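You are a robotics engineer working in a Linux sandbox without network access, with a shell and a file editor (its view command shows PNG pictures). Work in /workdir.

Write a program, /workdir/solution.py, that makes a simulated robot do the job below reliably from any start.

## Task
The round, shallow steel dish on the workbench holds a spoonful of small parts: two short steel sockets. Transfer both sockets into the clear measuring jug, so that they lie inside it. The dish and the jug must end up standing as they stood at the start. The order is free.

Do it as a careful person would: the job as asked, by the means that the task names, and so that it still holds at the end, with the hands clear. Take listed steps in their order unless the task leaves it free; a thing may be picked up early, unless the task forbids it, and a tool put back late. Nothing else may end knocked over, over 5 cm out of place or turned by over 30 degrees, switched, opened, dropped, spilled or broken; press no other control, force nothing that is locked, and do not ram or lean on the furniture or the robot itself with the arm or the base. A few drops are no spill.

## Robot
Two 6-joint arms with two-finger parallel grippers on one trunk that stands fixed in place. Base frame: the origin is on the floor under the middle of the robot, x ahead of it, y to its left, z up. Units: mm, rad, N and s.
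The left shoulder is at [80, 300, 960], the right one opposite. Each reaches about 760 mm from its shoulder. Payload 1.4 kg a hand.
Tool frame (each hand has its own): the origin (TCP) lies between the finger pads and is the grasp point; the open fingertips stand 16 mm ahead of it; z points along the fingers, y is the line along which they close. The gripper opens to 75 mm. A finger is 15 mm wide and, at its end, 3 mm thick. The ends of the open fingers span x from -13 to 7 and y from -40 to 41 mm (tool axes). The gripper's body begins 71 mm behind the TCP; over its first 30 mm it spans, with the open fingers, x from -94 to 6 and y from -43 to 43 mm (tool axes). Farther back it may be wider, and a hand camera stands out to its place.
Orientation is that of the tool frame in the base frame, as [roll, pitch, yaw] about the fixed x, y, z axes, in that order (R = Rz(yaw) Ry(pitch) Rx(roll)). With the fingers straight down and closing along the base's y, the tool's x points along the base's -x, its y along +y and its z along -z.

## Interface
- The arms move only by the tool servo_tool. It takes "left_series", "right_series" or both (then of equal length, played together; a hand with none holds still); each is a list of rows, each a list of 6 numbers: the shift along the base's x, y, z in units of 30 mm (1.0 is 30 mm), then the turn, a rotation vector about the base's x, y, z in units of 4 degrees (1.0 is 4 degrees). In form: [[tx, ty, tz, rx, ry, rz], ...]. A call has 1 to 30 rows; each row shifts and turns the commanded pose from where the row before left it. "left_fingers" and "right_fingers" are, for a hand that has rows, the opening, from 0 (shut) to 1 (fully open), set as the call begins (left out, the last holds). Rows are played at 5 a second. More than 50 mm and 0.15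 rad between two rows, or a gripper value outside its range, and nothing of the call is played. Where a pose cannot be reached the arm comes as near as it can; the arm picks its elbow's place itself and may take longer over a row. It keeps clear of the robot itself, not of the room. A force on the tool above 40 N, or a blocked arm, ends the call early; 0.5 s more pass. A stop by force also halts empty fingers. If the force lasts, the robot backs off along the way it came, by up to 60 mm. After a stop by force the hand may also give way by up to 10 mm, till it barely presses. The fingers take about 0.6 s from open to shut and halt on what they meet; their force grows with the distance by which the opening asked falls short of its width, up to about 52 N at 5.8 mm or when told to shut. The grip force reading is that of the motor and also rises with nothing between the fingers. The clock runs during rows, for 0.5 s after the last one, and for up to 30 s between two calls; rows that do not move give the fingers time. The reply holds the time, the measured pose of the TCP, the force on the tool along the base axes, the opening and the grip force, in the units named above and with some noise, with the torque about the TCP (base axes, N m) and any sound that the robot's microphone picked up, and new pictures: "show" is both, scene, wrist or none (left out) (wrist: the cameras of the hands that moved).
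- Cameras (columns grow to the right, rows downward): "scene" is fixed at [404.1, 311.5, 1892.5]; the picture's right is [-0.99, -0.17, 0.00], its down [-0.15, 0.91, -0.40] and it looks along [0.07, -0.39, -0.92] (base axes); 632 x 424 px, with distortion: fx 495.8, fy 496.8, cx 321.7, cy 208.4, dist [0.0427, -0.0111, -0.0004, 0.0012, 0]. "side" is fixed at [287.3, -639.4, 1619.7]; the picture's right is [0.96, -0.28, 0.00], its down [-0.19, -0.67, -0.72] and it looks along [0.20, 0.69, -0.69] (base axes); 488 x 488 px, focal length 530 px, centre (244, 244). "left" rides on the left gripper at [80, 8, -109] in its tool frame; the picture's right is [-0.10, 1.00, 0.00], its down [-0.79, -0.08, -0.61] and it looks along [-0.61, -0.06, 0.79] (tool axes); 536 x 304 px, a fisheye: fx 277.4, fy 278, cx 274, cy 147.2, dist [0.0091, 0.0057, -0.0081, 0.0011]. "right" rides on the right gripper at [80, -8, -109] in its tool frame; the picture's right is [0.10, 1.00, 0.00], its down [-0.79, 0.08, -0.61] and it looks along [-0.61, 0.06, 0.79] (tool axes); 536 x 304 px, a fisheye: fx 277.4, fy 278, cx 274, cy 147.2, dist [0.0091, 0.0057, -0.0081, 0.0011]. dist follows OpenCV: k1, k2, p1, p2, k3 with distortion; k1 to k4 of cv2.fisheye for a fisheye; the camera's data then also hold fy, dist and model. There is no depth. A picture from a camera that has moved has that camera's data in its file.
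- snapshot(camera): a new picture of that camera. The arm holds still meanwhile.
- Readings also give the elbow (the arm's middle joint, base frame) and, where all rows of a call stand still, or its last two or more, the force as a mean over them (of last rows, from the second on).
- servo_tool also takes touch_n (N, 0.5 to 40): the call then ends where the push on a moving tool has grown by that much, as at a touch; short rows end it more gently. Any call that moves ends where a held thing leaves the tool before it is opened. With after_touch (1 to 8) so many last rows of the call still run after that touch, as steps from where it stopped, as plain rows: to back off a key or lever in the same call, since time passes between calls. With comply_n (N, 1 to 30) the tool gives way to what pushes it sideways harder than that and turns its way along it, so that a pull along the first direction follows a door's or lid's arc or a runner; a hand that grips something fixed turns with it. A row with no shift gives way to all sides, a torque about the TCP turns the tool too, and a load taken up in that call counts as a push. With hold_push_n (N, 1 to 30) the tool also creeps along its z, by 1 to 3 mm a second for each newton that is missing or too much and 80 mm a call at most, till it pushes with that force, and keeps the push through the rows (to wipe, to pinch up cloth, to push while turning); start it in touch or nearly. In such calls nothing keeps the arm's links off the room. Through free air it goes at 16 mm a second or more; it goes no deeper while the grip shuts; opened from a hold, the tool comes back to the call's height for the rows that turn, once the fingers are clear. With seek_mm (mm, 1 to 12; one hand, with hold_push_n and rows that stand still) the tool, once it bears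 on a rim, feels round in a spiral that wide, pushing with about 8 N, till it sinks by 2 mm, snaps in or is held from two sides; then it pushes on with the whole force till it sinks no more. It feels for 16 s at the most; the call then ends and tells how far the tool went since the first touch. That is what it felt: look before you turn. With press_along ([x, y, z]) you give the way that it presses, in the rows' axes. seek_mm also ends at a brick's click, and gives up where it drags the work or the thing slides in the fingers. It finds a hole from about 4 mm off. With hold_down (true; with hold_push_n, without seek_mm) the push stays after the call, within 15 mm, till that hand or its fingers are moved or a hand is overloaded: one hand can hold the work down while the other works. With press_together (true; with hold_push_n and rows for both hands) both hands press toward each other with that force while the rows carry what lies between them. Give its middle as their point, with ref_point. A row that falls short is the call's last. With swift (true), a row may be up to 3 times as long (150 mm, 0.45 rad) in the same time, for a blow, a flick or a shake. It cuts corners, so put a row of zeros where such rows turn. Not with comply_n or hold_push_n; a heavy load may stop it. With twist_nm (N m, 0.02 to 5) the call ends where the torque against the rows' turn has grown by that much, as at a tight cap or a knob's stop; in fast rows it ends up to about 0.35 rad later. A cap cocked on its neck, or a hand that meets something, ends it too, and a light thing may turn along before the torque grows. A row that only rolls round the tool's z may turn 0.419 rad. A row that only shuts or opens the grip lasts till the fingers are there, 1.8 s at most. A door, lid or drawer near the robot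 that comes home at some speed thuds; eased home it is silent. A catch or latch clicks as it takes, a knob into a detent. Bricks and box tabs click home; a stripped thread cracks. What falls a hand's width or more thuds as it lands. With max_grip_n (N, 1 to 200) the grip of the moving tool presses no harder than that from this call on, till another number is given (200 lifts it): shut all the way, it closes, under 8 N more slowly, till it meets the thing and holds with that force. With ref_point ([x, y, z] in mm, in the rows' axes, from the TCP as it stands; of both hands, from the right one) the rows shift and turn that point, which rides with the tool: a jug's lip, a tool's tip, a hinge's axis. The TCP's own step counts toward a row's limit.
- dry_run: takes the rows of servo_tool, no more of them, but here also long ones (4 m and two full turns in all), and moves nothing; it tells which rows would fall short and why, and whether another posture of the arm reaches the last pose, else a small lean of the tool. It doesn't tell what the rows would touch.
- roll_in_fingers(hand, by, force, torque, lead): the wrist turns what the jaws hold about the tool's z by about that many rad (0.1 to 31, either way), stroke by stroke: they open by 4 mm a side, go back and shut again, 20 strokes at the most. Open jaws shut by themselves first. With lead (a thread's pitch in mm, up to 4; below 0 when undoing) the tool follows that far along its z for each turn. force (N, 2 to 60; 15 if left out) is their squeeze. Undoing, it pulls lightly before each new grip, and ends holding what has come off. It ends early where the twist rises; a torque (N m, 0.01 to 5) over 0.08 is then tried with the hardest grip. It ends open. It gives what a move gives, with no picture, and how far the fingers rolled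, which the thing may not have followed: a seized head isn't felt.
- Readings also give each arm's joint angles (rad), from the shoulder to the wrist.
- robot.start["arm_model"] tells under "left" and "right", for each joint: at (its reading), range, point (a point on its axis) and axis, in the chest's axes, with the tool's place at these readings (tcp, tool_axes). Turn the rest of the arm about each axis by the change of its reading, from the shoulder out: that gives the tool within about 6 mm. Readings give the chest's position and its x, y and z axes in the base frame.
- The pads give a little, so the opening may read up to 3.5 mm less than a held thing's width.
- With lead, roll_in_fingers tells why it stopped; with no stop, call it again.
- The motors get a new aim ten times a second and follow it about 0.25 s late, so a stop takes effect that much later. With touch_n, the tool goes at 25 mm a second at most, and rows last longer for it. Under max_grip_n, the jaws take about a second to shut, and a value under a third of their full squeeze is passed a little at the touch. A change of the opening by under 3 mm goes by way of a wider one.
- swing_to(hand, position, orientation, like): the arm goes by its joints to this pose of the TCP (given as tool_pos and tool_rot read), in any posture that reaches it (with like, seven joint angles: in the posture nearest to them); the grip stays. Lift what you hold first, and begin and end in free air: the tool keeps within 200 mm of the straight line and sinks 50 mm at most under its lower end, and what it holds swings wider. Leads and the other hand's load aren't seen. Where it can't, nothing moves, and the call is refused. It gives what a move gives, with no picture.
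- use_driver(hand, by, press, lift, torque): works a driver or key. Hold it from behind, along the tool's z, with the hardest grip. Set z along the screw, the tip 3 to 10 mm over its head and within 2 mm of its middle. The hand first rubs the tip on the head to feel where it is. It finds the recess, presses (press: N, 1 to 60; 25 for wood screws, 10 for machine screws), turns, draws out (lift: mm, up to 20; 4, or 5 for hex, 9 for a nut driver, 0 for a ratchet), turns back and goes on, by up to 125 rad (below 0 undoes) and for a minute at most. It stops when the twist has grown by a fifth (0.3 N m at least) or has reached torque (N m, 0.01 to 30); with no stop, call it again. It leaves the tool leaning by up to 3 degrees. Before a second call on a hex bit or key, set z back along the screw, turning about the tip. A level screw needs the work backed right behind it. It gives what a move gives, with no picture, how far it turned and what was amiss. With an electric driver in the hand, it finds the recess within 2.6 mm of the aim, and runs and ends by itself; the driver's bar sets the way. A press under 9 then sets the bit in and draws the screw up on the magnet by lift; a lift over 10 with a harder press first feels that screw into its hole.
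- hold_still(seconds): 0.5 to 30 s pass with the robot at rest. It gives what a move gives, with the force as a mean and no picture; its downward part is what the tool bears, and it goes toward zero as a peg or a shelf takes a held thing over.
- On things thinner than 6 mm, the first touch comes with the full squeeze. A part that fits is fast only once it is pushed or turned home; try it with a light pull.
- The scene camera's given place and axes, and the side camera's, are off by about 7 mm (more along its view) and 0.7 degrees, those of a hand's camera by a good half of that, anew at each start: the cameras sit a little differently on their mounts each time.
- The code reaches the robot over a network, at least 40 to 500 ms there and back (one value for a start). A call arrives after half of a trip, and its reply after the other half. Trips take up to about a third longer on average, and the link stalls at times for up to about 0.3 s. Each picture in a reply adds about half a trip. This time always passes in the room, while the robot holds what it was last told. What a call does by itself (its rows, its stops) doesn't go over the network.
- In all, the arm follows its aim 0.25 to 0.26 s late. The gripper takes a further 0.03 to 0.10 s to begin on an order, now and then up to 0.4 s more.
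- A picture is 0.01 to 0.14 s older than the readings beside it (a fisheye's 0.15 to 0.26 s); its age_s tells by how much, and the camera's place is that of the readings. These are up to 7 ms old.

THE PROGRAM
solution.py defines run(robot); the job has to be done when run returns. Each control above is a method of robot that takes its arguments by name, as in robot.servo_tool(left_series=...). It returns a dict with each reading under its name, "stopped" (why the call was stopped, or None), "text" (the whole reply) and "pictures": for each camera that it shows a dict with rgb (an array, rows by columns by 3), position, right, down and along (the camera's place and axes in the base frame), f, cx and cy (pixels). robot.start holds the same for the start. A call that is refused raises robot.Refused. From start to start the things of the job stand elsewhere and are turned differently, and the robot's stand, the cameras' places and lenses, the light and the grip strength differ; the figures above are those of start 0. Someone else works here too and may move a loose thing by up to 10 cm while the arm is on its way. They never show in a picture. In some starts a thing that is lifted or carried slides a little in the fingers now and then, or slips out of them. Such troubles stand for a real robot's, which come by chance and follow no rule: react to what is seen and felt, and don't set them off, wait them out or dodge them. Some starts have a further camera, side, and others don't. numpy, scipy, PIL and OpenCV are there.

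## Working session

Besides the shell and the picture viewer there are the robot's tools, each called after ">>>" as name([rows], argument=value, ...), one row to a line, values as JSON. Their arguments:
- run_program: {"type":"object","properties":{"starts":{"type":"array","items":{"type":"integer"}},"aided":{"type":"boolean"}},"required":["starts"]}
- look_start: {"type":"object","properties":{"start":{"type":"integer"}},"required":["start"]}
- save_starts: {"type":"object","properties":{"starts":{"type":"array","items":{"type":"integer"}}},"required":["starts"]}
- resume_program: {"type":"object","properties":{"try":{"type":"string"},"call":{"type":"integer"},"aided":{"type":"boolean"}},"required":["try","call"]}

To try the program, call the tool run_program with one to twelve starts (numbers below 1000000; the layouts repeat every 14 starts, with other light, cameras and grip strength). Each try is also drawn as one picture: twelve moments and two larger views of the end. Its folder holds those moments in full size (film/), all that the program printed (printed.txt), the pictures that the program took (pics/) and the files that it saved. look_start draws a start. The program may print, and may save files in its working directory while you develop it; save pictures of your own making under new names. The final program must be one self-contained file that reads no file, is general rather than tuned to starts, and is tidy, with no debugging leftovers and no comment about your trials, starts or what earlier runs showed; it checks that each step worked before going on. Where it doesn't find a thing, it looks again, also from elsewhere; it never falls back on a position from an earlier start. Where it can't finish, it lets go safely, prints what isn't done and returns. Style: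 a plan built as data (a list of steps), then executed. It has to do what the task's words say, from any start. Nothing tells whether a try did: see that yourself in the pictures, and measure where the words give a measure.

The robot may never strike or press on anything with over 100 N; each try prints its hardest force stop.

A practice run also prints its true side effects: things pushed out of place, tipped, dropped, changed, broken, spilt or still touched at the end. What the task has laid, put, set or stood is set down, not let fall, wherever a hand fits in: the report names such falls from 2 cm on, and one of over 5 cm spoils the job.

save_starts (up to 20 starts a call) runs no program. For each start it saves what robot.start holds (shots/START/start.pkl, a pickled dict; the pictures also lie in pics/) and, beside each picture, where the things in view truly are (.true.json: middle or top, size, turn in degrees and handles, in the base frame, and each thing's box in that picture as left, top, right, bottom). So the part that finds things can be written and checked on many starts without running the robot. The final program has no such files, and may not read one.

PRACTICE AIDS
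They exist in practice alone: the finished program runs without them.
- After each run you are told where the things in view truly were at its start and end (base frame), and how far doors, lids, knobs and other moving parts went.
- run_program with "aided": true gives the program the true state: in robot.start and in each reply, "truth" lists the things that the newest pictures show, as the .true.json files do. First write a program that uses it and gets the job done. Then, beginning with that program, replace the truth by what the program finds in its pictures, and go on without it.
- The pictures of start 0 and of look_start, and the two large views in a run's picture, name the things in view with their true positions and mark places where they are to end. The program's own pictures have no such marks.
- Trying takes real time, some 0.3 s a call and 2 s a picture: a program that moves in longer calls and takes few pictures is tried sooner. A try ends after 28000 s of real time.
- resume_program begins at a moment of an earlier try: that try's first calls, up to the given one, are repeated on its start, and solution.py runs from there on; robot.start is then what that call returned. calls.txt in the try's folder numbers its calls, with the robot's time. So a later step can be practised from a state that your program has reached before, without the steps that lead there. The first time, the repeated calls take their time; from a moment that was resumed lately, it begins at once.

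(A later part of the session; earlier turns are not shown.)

View /workdir/runs/012_start4/film.png

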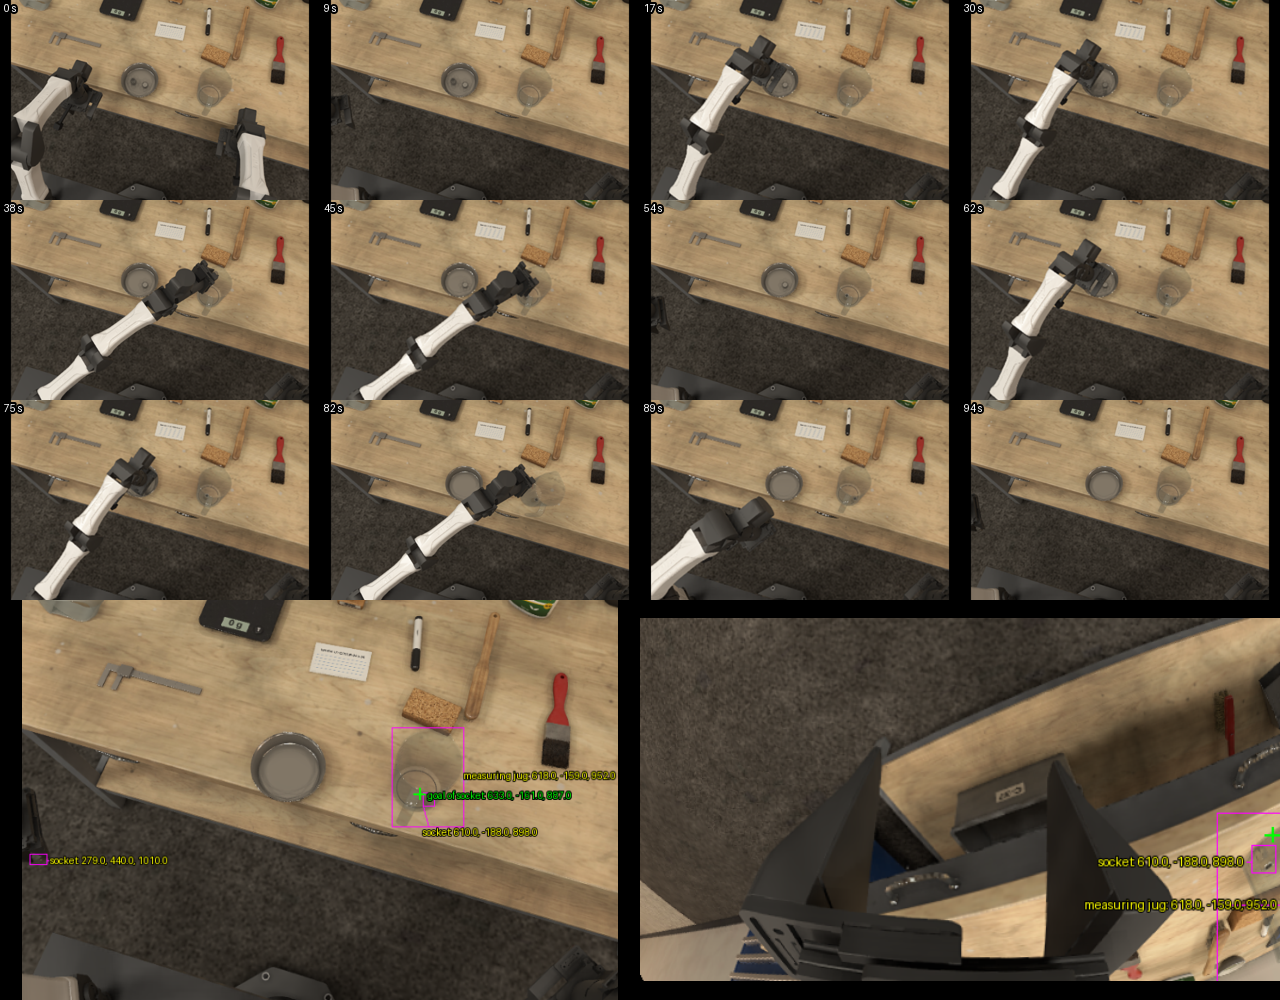

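```bash
cd /workdir && ls && ls src dev runs && wc -l src/*.py && cat src/a_head.py src/b_motion.py
```

```text
__pycache__
dev
pics
runs
shots
solution.py
src
start0
dev:
an1.py
base.py
build.sh
c.png
cam.py
collect.py
crop.py
data.py
e1.py
e2.py
e3.py
e4.py
e5.py
e6.py
e7.py
e8.py
e9.py
fing.py
fit.py
fit2.py
fit3.py
harness.py
kin.py
lib.py
m0.png
m1.png
m2.png
mont.py
ov.py
s3.py
scene1.py
scene2.py
show.py
summ.py
t1.py
v1.py
v2.py
v3.py
v4.py
v5.py
v6.py

runs:
002_start3
003_start3
004_start7
005_start0
005_start1
005_start13
005_start2
005_start4
005_start5
005_start6
006_start10
006_start11
006_start12
006_start13
006_start15
006_start17
006_start2
006_start4
006_start6
006_start7
006_start8
006_start9
010_start20
010_start21
010_start22
010_start23
010_start24
010_start25
010_start26
010_start27
010_start28
010_start29
010_start30
010_start31
011_start0
011_start17
011_start30
011_start4
012_start13
012_start17
012_start30
012_start4

src:
a_head.py
b_motion.py
c_camera.py
d_find.py
e_grasp.py
f_job.py
   36 src/a_head.py
  166 src/b_motion.py
  199 src/c_camera.py
  143 src/d_find.py
   65 src/e_grasp.py
  198 src/f_job.py
  807 total
"""Transfer the two sockets from the steel dish into the measuring jug.

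The scene camera finds the dish and the jug by their circles. The hand camera
is placed against the fingers and the dish's rim, which tells where the hand
truly is, and then finds the sockets. Each socket is gripped, carried over the
bench, lowered into the jug's mouth and let go.

Lengths are in mm and angles in rad, in the base frame.
"""
import copy
from collections import namedtuple

import cv2
import numpy as np
from scipy.optimize import least_squares
from scipy.spatial.transform import Rotation

UP = np.array([0.0, 0.0, 1.0])

# The things' shapes. A wall is given as (radius, height) of its foot and rim.
BENCH_Z = 880.0
BENCH_MIDDLE, BENCH_HALF = (630, 0), (180, 480)  # the part of it within reach
DISH_FLOOR_R, DISH_FLOOR_Z, DISH_RIM_R, DISH_RIM_Z = 61.0, 894.0, 75.0, 922.0
JUG_RING_R, JUG_RING_Z, JUG_RIM_R, JUG_RIM_Z = 40.3, 885.0, 60.0, 1025.0
SOCKET_R, SOCKET_H = 13.0, 28.0

# A finger's outline: tool x, thickness outward from its inner face, tool z.
FINGER = np.array([(6, 24.1, -50), (6, 7.7, -10.2), (6, 2.6, 17),
                   (-8, 1.4, 17), (-19.4, 1.4, 5), (-38.3, 1.4, -25)])
FULL_OPENING = 75.0


class Trouble(Exception):
    """A step did not work."""


# ---------------------------------------------------------------- motion

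def turn(vector):
    return Rotation.from_rotvec(vector).as_matrix()


def turn_between(start, end):
    return Rotation.from_matrix(end @ start.T).as_rotvec()


def nearest_rotation(matrix):
    left, _, right = np.linalg.svd(matrix)
    return left @ right


def level(heading):
    return np.array([np.cos(heading), np.sin(heading), 0.0])


def at_height(point, z):
    return np.array([point[0], point[1], z], float)


def apart(a, b):
    """Level distance between points."""
    return np.linalg.norm(np.asarray(a)[..., :2] - np.asarray(b)[..., :2], axis=-1)


def leaning(heading, lean):
    """Tool axes: fingers leaning from straight down toward a heading, closing level."""
    ahead = level(heading)
    side = np.cross(UP, ahead)
    along = np.sin(lean) * ahead - np.cos(lean) * UP
    return np.column_stack([np.cross(side, along), side, along])


class Arm:
    """Kinematics of one arm, from the model that the robot gives."""

    JOINTS = [0, 1, 3, 4, 5, 6]
    LEVER = 200.0  # mm that weigh as much as one rad

    def __init__(self, start, name):
        model = start["arm_model"][name]
        chest = np.array(start["chest position"])
        self.rest, self.range, points, axes = (
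            np.array(model[key])[self.JOINTS] for key in ("at", "range", "point", "axis"))
        self.points = points + chest
        self.axes = axes / np.linalg.norm(axes, axis=1, keepdims=True)
        self.tcp = np.array(model["tcp"]) + chest
        self.tool = nearest_rotation(np.array(model["tool_axes"]).T)

    def forward(self, angles):
        """The TCP, the tool's axes and the Jacobian at these joint angles."""
        rot, shift, points, axes = np.eye(3), np.zeros(3), [], []
        joints = turn(self.axes * (angles - self.rest)[:, None])
        for point, axis, joint in zip(self.points, self.axes, joints):
            points.append(rot @ point + shift)
            axes.append(rot @ axis)
            shift = shift + rot @ (point - joint @ point)
            rot = rot @ joint
        tcp = rot @ self.tcp + shift
        jacobian = np.vstack([np.cross(axes, tcp - points).T, self.LEVER * np.transpose(axes)])
        return tcp, rot @ self.tool, jacobian

    def inverse(self, tcp, tool, angles, margin):
        """Joint angles that come nearest to a pose, and how far they fall short."""
        for _ in range(40):
            now, axes, jacobian = self.forward(angles)
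            error = np.r_[tcp - now, self.LEVER * turn_between(axes, tool)]
            if np.linalg.norm(error) < 0.05:
                break
            step = jacobian.T @ np.linalg.solve(jacobian @ jacobian.T + 25 * np.eye(6), error)
            step *= min(1.0, 0.4 / np.abs(step).max())
            angles = np.clip(angles + step, self.range[:, 0] + margin, self.range[:, 1] - margin)
        return angles, np.linalg.norm(error)

    def heading(self, point):
        """The direction from the shoulder to a point."""
        x, y = point[:2] - self.points[0, :2]
        return np.arctan2(y, x)

    def steepest(self, tcp, heading, least, most=1.6):
        """The least lean at which the arm reaches a point with room to spare, or None."""
        swing = self.heading(tcp) * self.axes[0, 2]
        seed = np.array([swing, 0.8, 0.8, 0.8, np.pi / 2, 0.0])
        for lean in np.arange(least, most, 0.035):
            angles, short = self.inverse(tcp, leaning(heading, lean), seed, 0.06)
            if short < 0.5 and angles[2] > 0.42:
                return lean
        return None


class Hand:
    """Moves one hand, in the frame in which the cameras place the things."""

    def __init__(self, robot, name):
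        self.robot, self.name = robot, name
        self.arm = Arm(robot.start, name)
        self.reply = robot.start
        self.aim = self.read_pose()
        self.parking = np.array([275.0, np.sign(self.arm.points[0, 1]) * 450, 990.0])
        self.drift = np.zeros(3)  # where the TCP is seen, less where it is read
        self.twist = np.eye(3)    # the same for the tool's axes
        self.mount = None         # how its camera truly sits

    def read(self, key):
        return self.reply[f"{self.name}_{key}"]

    def read_pose(self):
        return np.array(self.read("tool_pos")), Rotation.from_euler("xyz", self.read("tool_rot")).as_matrix()

    @property
    def place(self):
        return self.read_pose()[0] + self.drift

    def play(self, poses, opening=None, still=2, **options):
        """Command poses one row each; tell whether all of them were played."""
        rows = []
        for tcp, tool in poses:
            rows.append([*(tcp - self.aim[0]) / 30, *np.degrees(turn_between(self.aim[1], tool)) / 4])
            self.aim = tcp, tool
        options[f"{self.name}_series"] = rows + [[0.0] * 6] * still
        if opening is not None:
            options[f"{self.name}_fingers"] = opening / FULL_OPENING
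        self.reply = self.robot.servo_tool(**options)
        whole = not self.reply["stopped"] and not any("out of reach" in key for key in self.reply)
        if not whole:
            self.aim = self.read_pose()
        return whole

    def move(self, place, tool=None, pace=25.0, **options):
        """Go to a pose with all joints turning evenly, about pace mm a row."""
        tcp = place - self.drift
        tool = self.aim[1] if tool is None else tool
        measured = np.array(self.read("joint angles"))[Arm.JOINTS]
        first, _ = self.arm.inverse(*self.aim, measured, 0.02)
        last, _ = self.arm.inverse(tcp, tool, first, 0.03)
        rows = max(np.linalg.norm(tcp - self.aim[0]) / pace,
                   np.linalg.norm(turn_between(self.aim[1], tool)) / 0.08)
        shares = np.linspace(0, 1, min(int(rows) + 2, 28))[1:]
        return self.play([self.arm.forward(first + share * (last - first))[:2] for share in shares], **options)

    def reach(self, place, least, **options):
        """Go to a point with the fingers as steep as the arm allows, leaning away from the shoulder."""
        heading = self.arm.heading(place)
        lean = self.arm.steepest(place - self.drift, heading, least)
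        if lean is None:
            raise Trouble("a place is out of the arm's reach")
        return self.move(place, leaning(heading, lean), **options)

    def nudge(self, place, **options):
        """Go on to a point near by, allowing for how far the arm trails its command."""
        return self.move(self.aim[0] + self.drift + place - self.place, **options)

    def grip(self, opening):
        self.play([], opening, still=5)

    def park(self):
        """Go beside the trunk, out of the scene camera's view of the bench."""
        self.move(self.parking + self.drift, leaning(self.arm.heading(self.parking), 0.1))

    def is_parked(self):
        return np.linalg.norm(self.read_pose()[0] - self.parking) < 30
```

```bash
cd /workdir && cat src/f_job.py src/e_grasp.py
```

```text
# ---------------------------------------------------------------- the job

SOCKETS = 2
CARRY_Z = 1085.0       # a held socket passes well over the jug's rim
INNER_RADIUS = 330.0   # this near its shoulder, a hand is clear of the bench
HELD = (16.0, 30.0)    # the finger gap on a socket


class Job:
    """What is known so far, and the steps that use it."""

    def __init__(self, robot):
        self.robot = robot
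        self.hands = [Hand(robot, name) for name in ("right", "left")]
        self.hand = None
        self.first_view = self.view = None
        self.first_dish = self.dish = self.jug = None
        self.sockets, self.grasp = [], None
        self.in_jug = 0

    # -- helpers

    def inner(self, point, z):
        arm = self.hand.arm
        return at_height(arm.points[0] + INNER_RADIUS * level(arm.heading(point)), z)

    def holds(self):
        return HELD[0] < self.hand.read("finger_gap") < HELD[1]

    def must(self, done):
        if not done:
            raise Trouble(f"a move ended early ({self.hand.reply['stopped'] or 'out of reach'})")

    def must_hold(self):
        if not self.holds():
            raise Trouble("no socket is between the fingers")

    def sight_dish(self):
        """The hand's newest view, after correcting the hand's pose by the dish's rim; None without the rim."""
        hand = self.hand
        view = hand_view(hand)
        change = fit_to_dish(view, self.dish)
        if change is None:
            return None
        hand.drift = hand.drift + change[:3] + (turn(change[3:]) - np.eye(3)) @ (hand.place - view.eye)
        hand.twist = turn(change[3:]) @ hand.twist
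        return view.moved(change)

    def follow_jug(self):
        """Look for the jug in the newest scene picture; tell whether it stands somewhere else now."""
        jug = find_jug(View(self.hand.reply["pictures"]["scene"]))
        if jug is None or apart(jug, self.jug) < 10:
            return False
        self.jug = jug
        return True

    def over_jug(self, z):
        return at_height(self.jug - 15 * level(self.hand.arm.heading(self.jug)), z)

    # -- steps

    def clear_hands(self):
        for hand in self.hands:
            hand.move(hand.place + [-20, 0, 70])
            hand.park()

    def survey(self):
        """Find the dish and the jug, and count a socket that has newly come to lie in the jug."""
        view = View(self.robot.snapshot(camera="scene")["pictures"]["scene"])
        dish, jug = find_dish(view), find_jug(view)
        if dish is None or jug is None:
            raise Trouble(f"the {'dish' if dish is None else 'jug'} is not seen")
        if self.view is None:
            self.first_view, self.first_dish = view, dish
            self.hand = min(self.hands, key=lambda hand: apart(hand.arm.points[0], dish))
        else:
            points = grid(jug, 70, 1.5, JUG_RING_Z + 12)
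            change = change_scores(self.view, view, points, jug - self.jug)
            DEBUG['change']=change[apart(points, jug) < 45].max()
            self.in_jug += int(change[apart(points, jug) < 45].max() > 0.35)
        self.view, self.dish, self.jug = view, dish, jug

    def look_into_dish(self):
        hand = self.hand
        place = at_height(self.dish - 70 * level(hand.arm.heading(self.dish)), 985)
        self.must(hand.reach(self.inner(place, 1020), 0.35, opening=FULL_OPENING))
        self.must(hand.reach(place, 0.42, show="wrist"))
        view = self.sight_dish()
        if view is None:
            raise Trouble("the hand camera does not see the dish")
        self.sockets = find_sockets(view, self.view, self.dish, SOCKETS - self.in_jug)
        if not self.sockets:
            raise Trouble("no socket is seen")
        self.grasp = choose_grasp(hand, self.sockets, self.dish, self.jug)
        if self.grasp is None:
            raise Trouble("the socket is out of the hand's reach")

    def close_in(self):
        """Come down by stages, each time correcting the hand's pose and checking that nothing has moved."""
        hand, grasp = self.hand, self.grasp
        ahead = np.cross(grasp.tool[:, 1], UP)
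        for back, up in ((35, 60), (13, 37)):
            self.must(hand.move(grasp.place - back * ahead + up * UP, grasp.tool,
                                pace=12, opening=grasp.opening, show="wrist"))
            view = self.sight_dish() or hand_view(hand)
            if any(is_gone(view, self.dish, socket) for socket in self.sockets):
                raise Trouble("a socket is no longer where it was seen")

    def grip(self):
        hand, place = self.hand, self.grasp.place
        self.must(hand.nudge(place, pace=6))
        if 2 < np.linalg.norm(hand.place - place) < 13:
            self.must(hand.nudge(place, pace=3))
        if hand.place[2] > place[2] + 7:
            raise Trouble("the fingers came down on something")
        hand.grip(0)
        self.must_hold()

    def lift(self):
        hand = self.hand
        hand.move(self.grasp.place + 55 * UP, pace=10)
        self.must_hold()
        shoulder = hand.arm.points[0]
        radius = min(apart(point, shoulder) for point in (self.dish, self.over_jug(0)))
        hand.reach(at_height(shoulder + radius * level(hand.arm.heading(self.dish)), CARRY_Z), 0.6,
                   pace=18, show="scene")
        self.must_hold()

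    def carry(self):
        self.follow_jug()
        for _ in range(3):
            arrived = self.hand.reach(self.over_jug(CARRY_Z), 0.7, pace=18, show="scene")
            self.must_hold()
            self.must(arrived)
            if not self.follow_jug():
                return
        raise Trouble("the jug does not stay in one place")

    def release(self):
        """Lower the socket into the jug's mouth, as far as the leaning fingers stay over its rim, and let go."""
        hand = self.hand
        lean = np.arccos(-hand.aim[1][2, 2])
        depth = min(39 / np.tan(lean) - 6 / np.sin(lean) - 25, -8)
        self.must(hand.nudge(self.over_jug(JUG_RIM_Z - depth), pace=8))
        self.must_hold()
        hand.grip(38)

    def withdraw(self):
        """Let go where the hand is, rise clear of everything, and park."""
        hand = self.hand
        if hand.is_parked():
            return
        if hand.place[2] < 960:
            hand.grip(self.grasp.opening)
        hand.move(hand.place + 50 * UP, pace=12)
        hand.reach(self.inner(hand.place, max(hand.place[2], 1020)), 0.35)
        hand.park()

    def confirm(self):
        before = self.in_jug
        self.survey()
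        if self.in_jug == before:
            raise Trouble("the socket is not seen in the jug")


Stage = namedtuple("Stage", "aim steps recovery tries is_done")

TRANSFER = [Job.look_into_dish, Job.close_in, Job.grip, Job.lift, Job.carry, Job.release, Job.withdraw, Job.confirm]
RECOVERY = [Job.withdraw, Job.survey]

PLAN = [
    Stage("find the dish and the jug", [Job.clear_hands, Job.survey], [], 3, lambda job: job.view is not None),
    Stage("put the first socket into the jug", TRANSFER, RECOVERY, 6, lambda job: job.in_jug >= 1),
    Stage("put the second socket into the jug", TRANSFER, RECOVERY, 6, lambda job: job.in_jug >= 2),
]


def attempt(job, steps):
    """Run steps until one fails; tell whether all worked."""
    for step in steps:
        try:
            step(job)
        except (Trouble, job.robot.Refused) as trouble:
            print(f"{step.__name__}: {trouble}")
            return False
    return True


def run(robot):
    job = Job(robot)
    for number, stage in enumerate(PLAN):
        for _ in range(stage.tries):
            if not stage.is_done(job) and not attempt(job, stage.steps):
                attempt(job, stage.recovery)
        if not stage.is_done(job):
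            print("Not done: " + "; ".join(left.aim for left in PLAN[number:]) + ".")
            return
    print("Both sockets lie in the jug.")
# ---------------------------------------------------------------- choosing a grasp

Grasp = namedtuple("Grasp", "place tool opening room")

FINGER_POINTS = np.vstack([line_edge(FINGER)[:, 0] * [1, side, 1] for side in (0, 1)])
BODY_POINTS = np.array([(x, y, z) for z in (-45, -80, -115) for x in (-94, -45, 6) for y in (-62, 0, 62)]
                       + [(x, y, z) for z in (-95, -130) for x in (60, 105) for y in (-22, 22)], float)


def off_wall(points, middle, foot, rim):
    """Distance from points to a round wall that runs from foot to rim, each a (radius, height)."""
    section = np.stack([apart(points, middle), points[..., 2]], -1) - foot
    wall = np.subtract(rim, foot)
    share = np.clip(section @ wall / (wall @ wall), 0, 1)
    return np.linalg.norm(section - share[..., None] * wall, axis=-1)


def off_post(points, middle, radius, top):
    """Distance from points to an upright cylinder; below zero inside it."""
    return np.maximum(apart(points, middle) - radius, points[..., 2] - top)


def clear_of_jug(place, tool, jug):
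    """Whether the hand passes the jug on its way straight out to a pose."""
    back = -at_height(tool[:, 2], 0) / np.linalg.norm(tool[:2, 2])
    body = place + BODY_POINTS @ tool.T + np.arange(0, 300, 20)[:, None, None] * back
    return off_post(body, jug, JUG_RIM_R, JUG_RIM_Z).min() > 8


def fit_fingers(place, tool, dish, others):
    """The grasp at about this place that leaves the open fingers most room."""
    spreads, best = np.arange(SOCKET_R - 2, 29), []
    for side in (1, -1):
        finger = FINGER_POINTS + spreads[:, None, None] * [0, 1, 0]
        points = place + (finger * [1, side, 1]) @ tool.T
        gaps = [off_wall(points, dish, (DISH_FLOOR_R, DISH_FLOOR_Z), (DISH_RIM_R, DISH_RIM_Z))]
        gaps += [off_post(points, other.foot, SOCKET_R, other.foot[2] + SOCKET_H) for other in others]
        room = np.minimum(np.minimum.accumulate(np.min(gaps, axis=(0, 2))), spreads - SOCKET_R)
        widest = np.flatnonzero(room > room.max() - 0.5)[-1]
        best.append((max(spreads[widest], SOCKET_R + 2), room[widest]))
    (left, left_room), (right, right_room) = best
    return Grasp(place + tool[:, 1] * (left - right) / 2, tool, left + right, min(left_room, right_room))


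def choose_grasp(hand, sockets, dish, jug):
    """The best grasp on any of the sockets, or None; a deep one straight from the shoulder is liked best."""
    choices = []
    for swing in (0.0, 0.25, -0.25, 0.5, -0.5, 0.75, -0.75):
        for socket in sockets:
            heading = hand.arm.heading(socket.foot) + swing
            lean = hand.arm.steepest(socket.foot - 5 * level(heading) + 35 * UP - hand.drift, heading, 0.49, 0.85)
            if lean is None:
                continue
            tool = leaning(heading, lean)
            others = [other for other in sockets if other is not socket]
            for back, height, cost in ((2, 4, 0), (7, 4, 1), (2, 10, 2))[:3 if socket.standing else 2]:
                tip = socket.foot - back * level(heading) + height * UP
                grasp = fit_fingers(tip - tool @ (FINGER[2] * [1, 0, 1]), tool, dish, others)
                if clear_of_jug(grasp.place, tool, jug):
                    choices.append((min(grasp.room, 7) - cost - 3 * abs(swing), grasp))
        if choices and max(merit for merit, _ in choices) > 5:
            break
    return max(choices, key=lambda choice: choice[0])[1] if choices else None
```

```bash
cd /workdir && cat src/c_camera.py src/d_find.py; cat dev/build.sh dev/harness.py
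```

```text
# ---------------------------------------------------------------- pictures

class View:
    """A picture with its camera's place and lens."""

    def __init__(self, picture):
        self.rgb = picture["rgb"].astype(np.float32)
        self.eye = np.array(picture["position"], float)
        self.axes = nearest_rotation(np.array([picture[key] for key in ("right", "down", "along")]).T)
        self.focal = np.array([picture["f"], picture.get("fy", picture["f"])])
        self.centre = np.array([picture["cx"], picture["cy"]])
        self.dist = np.array(picture.get("dist", np.zeros(5)), float)
        self.fisheye = picture.get("model") == "fisheye"
        self.hidden = np.zeros(self.rgb.shape[:2], bool)

    def posed(self, eye, axes):
        view = copy.copy(self)
        view.eye, view.axes = eye, axes
        return view

    def moved(self, change):
        """The view with its camera shifted by change[:3] and turned by change[3:]."""
        return self.posed(self.eye + change[:3], turn(change[3:]) @ self.axes)

    def project(self, points):
        x, y, z = np.moveaxis((points - self.eye) @ self.axes, -1, 0)
        k = self.dist
        if self.fisheye:
            radius = np.hypot(x, y) + 1e-9
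            angle = np.arctan2(radius, z)
            scale = angle * np.polyval([k[3], k[2], k[1], k[0], 1], angle ** 2) / radius
            u, v = x * scale, y * scale
        else:
            x, y = x / z, y / z
            square = x * x + y * y
            scale = np.polyval([k[4], k[1], k[0], 1], square)
            u = x * scale + 2 * k[2] * x * y + k[3] * (square + 2 * x * x)
            v = y * scale + 2 * k[3] * x * y + k[2] * (square + 2 * y * y)
        return np.stack([u, v], -1) * self.focal + self.centre

    def channel(self, weights, blur=0.7):
        """A mix of the log colours; NaN where the hand hides the view."""
        image = cv2.GaussianBlur(np.log(self.rgb + 15) @ np.float32(weights), (0, 0), blur)
        image[self.hidden] = np.nan
        return image

    def sample(self, image, points):
        return pixels_at(image, self.project(points))


GREY = (1 / 3, 1 / 3, 1 / 3)
WOODY = (1.0, 0.0, -0.78)  # high on wood, low on steel


def pixels_at(image, pixels):
    """The image at any array of pixel positions; NaN outside it."""
    flat = pixels.reshape(-1, 2).astype(np.float32)
    padded = np.pad(flat, ((0, -len(flat) % 1024), (0, 0))).reshape(-1, 1024, 2)
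    values = cv2.remap(image, padded, None, cv2.INTER_LINEAR, borderValue=np.nan)
    return values.ravel()[:len(flat)].reshape(pixels.shape[:-1])


def grid(middle, half, step, z):
    """Points of a level rectangle; half is its half size, one number or one each for x and y."""
    x, y = (np.arange(-h, h + step / 2, step) + m for m, h in zip(middle, np.broadcast_to(half, 2)))
    return np.stack(np.broadcast_arrays(x[:, None], y[None, :], z), -1)


def peaks(scores, points, count, spacing):
    """The best few (point, score) that lie well apart."""
    scores, points, found = scores.ravel().copy(), points.reshape(-1, 3), []
    for _ in range(count):
        best = scores.argmax()
        found.append((points[best], scores[best]))
        scores[apart(points, points[best]) < spacing] = -np.inf
    return found


# An edge is an array of pairs of points, each pair a short piece along it.

def line_edge(corners):
    pieces = []
    for start, end in zip(corners, corners[1:]):
        length = np.linalg.norm(end - start)
        for along in np.arange(1, length, 2):
            pieces.append([start + (end - start) * (along + ahead) / length for ahead in (0, 1)])
    return np.array(pieces)


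def circle_edge(middle, radius):
    angles = np.linspace(0, 2 * np.pi, 96, endpoint=False)[:, None] + [0, 0.01]
    return middle + radius * np.stack([np.cos(angles), np.sin(angles), 0 * angles], -1)


def edge_pixels(view, edge):
    """An edge's pixels, and the normals that point to its bright side."""
    pixels = view.project(edge)
    along = pixels[:, 1] - pixels[:, 0]
    along /= np.linalg.norm(along, axis=1, keepdims=True)
    return pixels[:, 0], along[:, ::-1] * [-1, 1]


def rise(image, pixels, normals, gap):
    return np.nan_to_num(pixels_at(image, pixels + gap * normals) - pixels_at(image, pixels - gap * normals))


def slide_edge(view, edge, image, span, step, soft):
    """The shift in the picture that suits an edge best, as (score, shift / focal length)."""
    pixels, normals = edge_pixels(view, edge)
    shifts = grid((0, 0), span, step, 0.0).reshape(-1, 3)[:, :2]
    scores = np.tanh(rise(image, pixels + shifts[:, None], normals, max(step, 2.0)) / soft).mean(1)
    return scores.max(), shifts[scores.argmax()] / view.focal


def fit_edge(view, change, edge, image, spread, reaches, soft):
    """Refine a change of the camera's pose till an edge lies on the picture's; also the share that does."""
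    for reach in reaches:
        pixels, normals = edge_pixels(view.moved(change), edge)
        offsets = np.arange(-reach, reach + 0.1, 0.25)
        rises = rise(image, pixels[:, None] + offsets[:, None] * normals[:, None], normals[:, None], 1.0)
        best = (rises * np.exp(-0.5 * (offsets / reach) ** 2)).argmax(1)
        weights = np.sqrt(np.tanh(np.maximum(rises[np.arange(len(best)), best], 0) / soft))
        weights *= np.abs(offsets[best]) < reach
        targets = pixels + offsets[best, None] * normals
        slack = 0.15 * reach + 0.3

        def misses(change):
            return ((view.moved(change).project(edge[:, 0]) - targets) * normals).sum(1)

        def residuals(scaled):
            miss = misses(scaled * spread)
            return np.r_[weights * np.sign(miss) * slack * np.sqrt(np.log1p((miss / slack) ** 2)), 0.7 * scaled]

        change = least_squares(residuals, change / spread, method="lm").x * spread
    return change, np.mean((weights > 0.6) & (np.abs(misses(change)) < 1))


# ---------------------------------------------------------------- the hand camera

def finger_outlines(opening):
    outline = FINGER + [0, opening / 2, 0]
    return outline, (outline * [1, -1, 1])[::-1]


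def fit_mount(view, opening):
    """How the camera truly sits, from the dark fingers in a view in tool axes; None if they are unclear."""
    edge = np.vstack([line_edge(outline) for outline in finger_outlines(opening)])
    image, guesses = view.channel(GREY), []
    for nearer in (-10, -5, 0, 5, 10):
        change = np.r_[view.axes[:, 2] * nearer, 0, 0, 0]
        score, shift = slide_edge(view.moved(change), edge, image, 26, 1.5, 0.45)
        change[:3] -= view.axes[:, :2] @ shift * (125 - nearer)
        guesses.append((score, change))
    score, change = max(guesses, key=lambda guess: guess[0])
    if score < 0.45:
        return None
    return fit_edge(view, change, edge, image, np.repeat([4, 0.004], 3), (5, 3, 2), 0.2)[0]


def hand_view(hand):
    """The hand's newest picture, placed as well as is known, with the fingers masked."""
    view, (tcp, tool), opening = View(hand.reply["pictures"][hand.name]), hand.read_pose(), hand.read("finger_gap")
    view = view.posed((view.eye - tcp) @ tool, tool.T @ view.axes)
    if hand.mount is None:
        hand.mount = fit_mount(view, opening)
    if hand.mount is None:
        raise Trouble("the hand camera does not show the fingers clearly")
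    view = view.moved(hand.mount)
    mask = np.zeros(view.hidden.shape, np.uint8)
    for outline in finger_outlines(opening):
        pixels = view.project(outline)
        pixels = np.vstack([pixels, [pixels[-1, 0], len(mask)], [pixels[0, 0], len(mask)]])
        cv2.fillPoly(mask, [np.round(pixels).astype(np.int32)], 1)
    mask[int(view.project(FINGER[0])[1]):] = 1
    view.hidden = cv2.dilate(mask, np.ones((5, 5), np.uint8)) > 0
    tool = hand.twist @ tool
    return view.posed(hand.place + tool @ view.eye, tool @ view.axes)


def fit_to_dish(view, dish):
    """The change of the camera's pose that puts the dish's rim where it is seen; None if it is not."""
    middle = at_height(dish, DISH_RIM_Z)
    edge, image, guesses = circle_edge(middle, DISH_RIM_R), view.channel(WOODY, 0.8), []
    toward = middle - view.eye
    ahead = at_height(toward, 0) / np.linalg.norm(toward[:2])
    for nearer in (-24, -12, 0, 12, 24):
        for higher in (-20, -10, 0, 10, 20):
            shift = nearer * ahead + higher * UP
            change = np.r_[shift, np.cross(shift, toward) / (toward @ (toward - shift))]
            guess = view.moved(change)
            score, (u, v) = slide_edge(guess, edge[::2], image, 48, 3.0, 0.17)
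            change[3:] += guess.axes @ [v, -u, 0]
            guesses.append((score, change))
    score, change = max(guesses, key=lambda guess: guess[0])
    change, share = fit_edge(view, change, edge, image, np.repeat([15, 0.06], 3), (8, 5, 3, 2), 0.07)
    DEBUG.update(score=score, share=share)
    return change if score > 0.3 and share > 0.4 else None


# ---------------------------------------------------------------- the scene camera

def ring_scores(view, image, points, radius, gap, response):
    """For each point of a 1 mm grid: how well a circle about it shows in the image."""
    pad = int(radius + gap) + 2
    middle, half = (points[0, 0] + points[-1, -1]) / 2, (points[-1, -1] - points[0, 0])[:2] / 2
    pixels = view.project(grid(middle, half + pad, 1.0, middle[2])).astype(np.float32)
    plan = cv2.remap(image, pixels, None, cv2.INTER_CUBIC, borderMode=cv2.BORDER_REPLICATE)
    centre, total = (np.array(plan.shape[::-1]) - 1) / 2, 0.0
    for angle in np.linspace(0, 2 * np.pi, 48, endpoint=False):
        inner, on, outer = (
            cv2.getRectSubPix(plan, points.shape[1::-1], tuple(centre + r * level(angle)[:2]))
            for r in (radius - gap, radius, radius + gap))
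        total = total + response(inner, on, outer)
    return total / 48


def find_dish(view):
    """The dish's middle, by the step from steel to wood at its rim; None if it is not seen."""
    def best(points, weights):
        scores = ring_scores(view, view.channel(weights, 0.3), points, DISH_RIM_R, 3.5,
                             lambda inner, on, outer: np.tanh((outer - inner) / 0.11))
        return peaks(scores, points, 2, 40)

    (middle, score), (_, rival) = best(grid(BENCH_MIDDLE, BENCH_HALF, 1.0, DISH_RIM_Z), (1.0, 0.0, -0.6))
    DEBUG['dish']=(score,rival)
    if score < 0.4 or score < rival + 0.08:
        return None
    return best(grid(middle, 22, 1.0, DISH_RIM_Z), WOODY)[0][0]


def find_jug(view):
    """The jug's axis, by the thin dark ring in its base; None if it is not seen."""
    points = grid(BENCH_MIDDLE, BENCH_HALF, 1.0, JUG_RING_Z)
    scores = ring_scores(view, view.channel(GREY, 0.3), points, JUG_RING_R, 2.5,
                         lambda inner, on, outer: np.tanh((np.minimum(inner, outer) - on) / 0.04))
    middle, score = peaks(scores, points, 1, 0)[0]
    DEBUG['jug']=score
    return middle if score > 0.3 else None


def change_scores(before, after, points, shift=0.0):
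    """Where two pictures of one camera differ by a socket's size; shift is how far the ground itself moved."""
    change = 0.0
    for weights, soft in ((GREY, 0.2), (WOODY, 0.15)):
        old, new = before.channel(weights), after.sample(after.channel(weights), points)
        steps = np.array([new - before.sample(old, points - shift + play)
                          for play in grid((0, 0), 1.5, 1.5, 0.0).reshape(-1, 3)])
        steps -= np.nanmedian(steps[len(steps) // 2])
        change = np.maximum(change, np.tanh(np.nan_to_num(np.abs(steps).min(0)) / soft))
    return cv2.GaussianBlur(change.astype(np.float32), (0, 0), 7 / apart(points[0, 0], points[0, 1]))


# ---------------------------------------------------------------- sockets in the dish

def detail_scores(view, dish, points):
    """Fine detail on the dish's smooth floor, seen from above: a socket, however it lies."""
    image, points = view.channel(GREY, 0.5), points + 12 * UP
    floor = at_height(dish, DISH_FLOOR_Z)
    outward = (points - floor - (view.eye - floor) * 12 / (view.eye - floor)[2]) * [1, 1, 0]
    radius = np.linalg.norm(outward, axis=-1) + 1e-6
    outward /= radius[..., None]
    across, around = (
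        np.abs(view.sample(image, points + way) + view.sample(image, points - way) - 2 * view.sample(image, points))
        for way in (3.5 * outward, 3.5 * np.cross(UP, outward)))
    inside = radius < DISH_FLOOR_R - 7  # farther out, the floor's own edge shows across
    detail = np.where(inside, (across + around) / 2, 0.7 * around * (radius < DISH_FLOOR_R - 2))
    detail = np.tanh(np.nan_to_num(detail) / 0.15)
    detail = np.maximum(detail - np.median(detail[inside]), 0)
    return cv2.GaussianBlur(detail.astype(np.float32), (0, 0), 8 / apart(points[0, 0], points[0, 1]))


def socket_looks():
    """Two ways that a standing socket looks, as groups (weight, pairs of a brighter and a darker point).

    A point is (away from the camera, sideways, up) from the middle of the socket's foot.
    """
    r = 9.3

    def flanks(heights):
        return [((0, side * (r + 2), z), (0, side * (r - 2), z)) for side in (-1, 1) for z in heights]

    def front(bright, dark):
        return [((-r, y, bright), (-r, y, dark)) for y in (-4, 0, 4)]

    face = [[((r + 3 * out) * np.cos(angle), (r + 2 * out) * np.sin(angle), 14) for out in (-1, 1)]
            for angle in np.arange(12) * np.pi / 6]
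    lip = [((-7.5, y, 26), (-2, y, 28)) for y in (-5, -2.5, 2.5, 5)]
    low, high, foot = flanks((-1, 2, 5, 8)), flanks((12, 17, 22, 27)), front(-9, -1)
    bright_faced = [(1, low), (1, foot), (4, face)]
    hollow = [(2, low), (1, foot), (1, front(5, -0.5)), (1, high), (1, lip)]
    return bright_faced, hollow


def standing_scores(view, dish, points):
    """How well a standing socket shows at each point from the side, and what share of it is in view."""
    image = view.channel(GREY, 0.6)
    mouth = view.project(circle_edge(at_height(dish, DISH_RIM_Z), DISH_RIM_R - 3)[:, 0])
    image[cv2.fillPoly(np.zeros(image.shape, np.uint8), [np.round(mouth).astype(np.int32)], 1) == 0] = np.nan
    away = (points - view.eye) * [1, 1, 0]
    away /= np.linalg.norm(away, axis=-1, keepdims=True)
    axes = np.stack([away, np.cross(UP, away), np.broadcast_to(UP, away.shape)], -2)
    scores, shares = [], []
    for look in socket_looks():
        pairs = np.vstack([group for _, group in look])
        weights = np.concatenate([[weight / len(group)] * len(group) for weight, group in look])
        bright, dark = (view.sample(image, points[..., None, :] + pairs[:, end] @ axes) for end in (0, 1))
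        scores.append(np.average(np.nan_to_num(np.tanh((bright - dark) / 0.08)), -1, weights))
        shares.append(np.average(np.isfinite(bright - dark), -1, weights))
    return np.max(scores, 0), np.min(shares, 0)


Socket = namedtuple("Socket", "foot standing")


def find_sockets(side_view, top_view, dish, count):
    """Up to count sockets in the dish, by what a view from the side and one from above show together."""
    points = grid(dish, DISH_FLOOR_R + 8, 1.5, DISH_FLOOR_Z)
    standing, _ = standing_scores(side_view, dish, points)
    detail = detail_scores(top_view, dish, points)
    free, sockets = apart(points, dish) < DISH_FLOOR_R - 8, []
    DEBUG['socks']=[]
    for _ in range(count):
        foot, score = peaks(np.where(free, standing + 4 * detail ** 2, 0), points, 1, 0)[0]
        here = apart(points, foot) < 1
        DEBUG['socks'].append((foot,score,standing[here].max(),detail[here].max()))
        if score < 0.72:
            break
        sockets.append(Socket(foot, standing[here].max() > 0.7))
        away = (foot - side_view.eye) * [1, 1, 0] / apart(foot, side_view.eye)
        in_line = np.abs((points - foot) @ np.cross(UP, away)) < 10
        standing[in_line] *= 0.6  # the socket's top and its mirror image lie there
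        free &= apart(points, foot) > 2 * SOCKET_R - 3
    return sockets


def is_gone(view, dish, socket):
    """Whether a socket that was seen standing is plainly no longer there."""
    scores, shares = standing_scores(view, dish, grid(socket.foot, 4.5, 1.5, DISH_FLOOR_Z))
    DEBUG['gone']=DEBUG.get('gone',[])+[(round(float(scores.max()),2),round(float(shares.mean()),2))]
    return socket.standing and shares.mean() > 0.7 and scores.max() < 0.45 * shares.mean()


#!/bin/sh
# build.sh [extra hook file]: dev build with logging
cd /workdir; cat src/[a-f]_*.py dev/harness.py $1 > solution.py; python -m py_compile solution.py && python -m pyflakes solution.py 2>/dev/null; echo built


# ---- dev harness
import pickle as _pk, time as _t
DEBUG={}
_OUT=open('trace.txt','w'); _LOG=[]; _K={}; _STEP=['']
np.set_printoptions(precision=1,suppress=True,linewidth=200)
def _p(*a): print(*a,file=_OUT,flush=True)
def _r(v): return {k:_r(x) for k,x in v.items()} if isinstance(v,dict) else round(float(v),2) if np.isscalar(v) else [_r(x) for x in v]
def _truth(r):
    for n in('socket','measuring jug','steel parts dish'):
        t=[t for t in r.get('truth',[]) if t['name']==n]
        if t and (n!='socket' or len(t)==2): _K[n]=t
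_play=Hand.play
def _logged(self,poses,opening=None,still=2,**o):
    ok=_play(self,poses,opening,still,**o); r=self.reply; _truth(r)
    _LOG.append((_STEP[0],self.name,self.drift.copy(),self.twist.copy(),r))
    _p('  ',_STEP[0],self.name[0],r['clock'],'at',self.place,'trail',self.read_pose()[0]-self.aim[0],'lean',round(float(np.degrees(np.arccos(-self.aim[1][2,2])))),'F',self.read('ft_force'),'gap',self.read('finger_gap'),'' if ok else 'STOP '+str(r['stopped'])[:110],r.get('heard') or '',[(t['centre'],t.get('tilt')) for t in _K.get('socket',[])] or '')
    return ok
Hand.play=_logged
def _wrap(f):
    def g(job):
        _STEP[0]=f.__name__; DEBUG.clear()
        try: HOOK(job,f.__name__); f(job)
        except Exception as e: _p('TROUBLE',f.__name__,e); raise
        finally:
            if DEBUG: _p(f.__name__,_r(DEBUG),'drift',job.hand.drift if job.hand else '')
            if f.__name__ in('survey','confirm'): _p('   dish',job.dish,'jug',job.jug,'in',job.in_jug); job.view is None or _LOG.append((f.__name__,'scene',job.dish,job.jug,job.view.rgb.astype(np.uint8)))
            if f.__name__.startswith('look') and job.grasp: _p('   grasp',job.grasp.place,job.grasp.opening,round(float(job.grasp.room),1),'swing',round(float(np.arctan2(job.grasp.tool[1,2],job.grasp.tool[0,2])-job.hand.arm.heading(job.grasp.place)),2))
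    g.__name__=f.__name__; return g
def HOOK(job,name): pass
PLAN=[s._replace(steps=[_wrap(f) for f in s.steps],recovery=[_wrap(f) for f in s.recovery]) for s in PLAN]
_run=run
def run(robot):
    _truth(robot.start)
    try: _run(robot)
    finally: _pk.dump((robot.start,_LOG),open('log.pkl','wb'))
```

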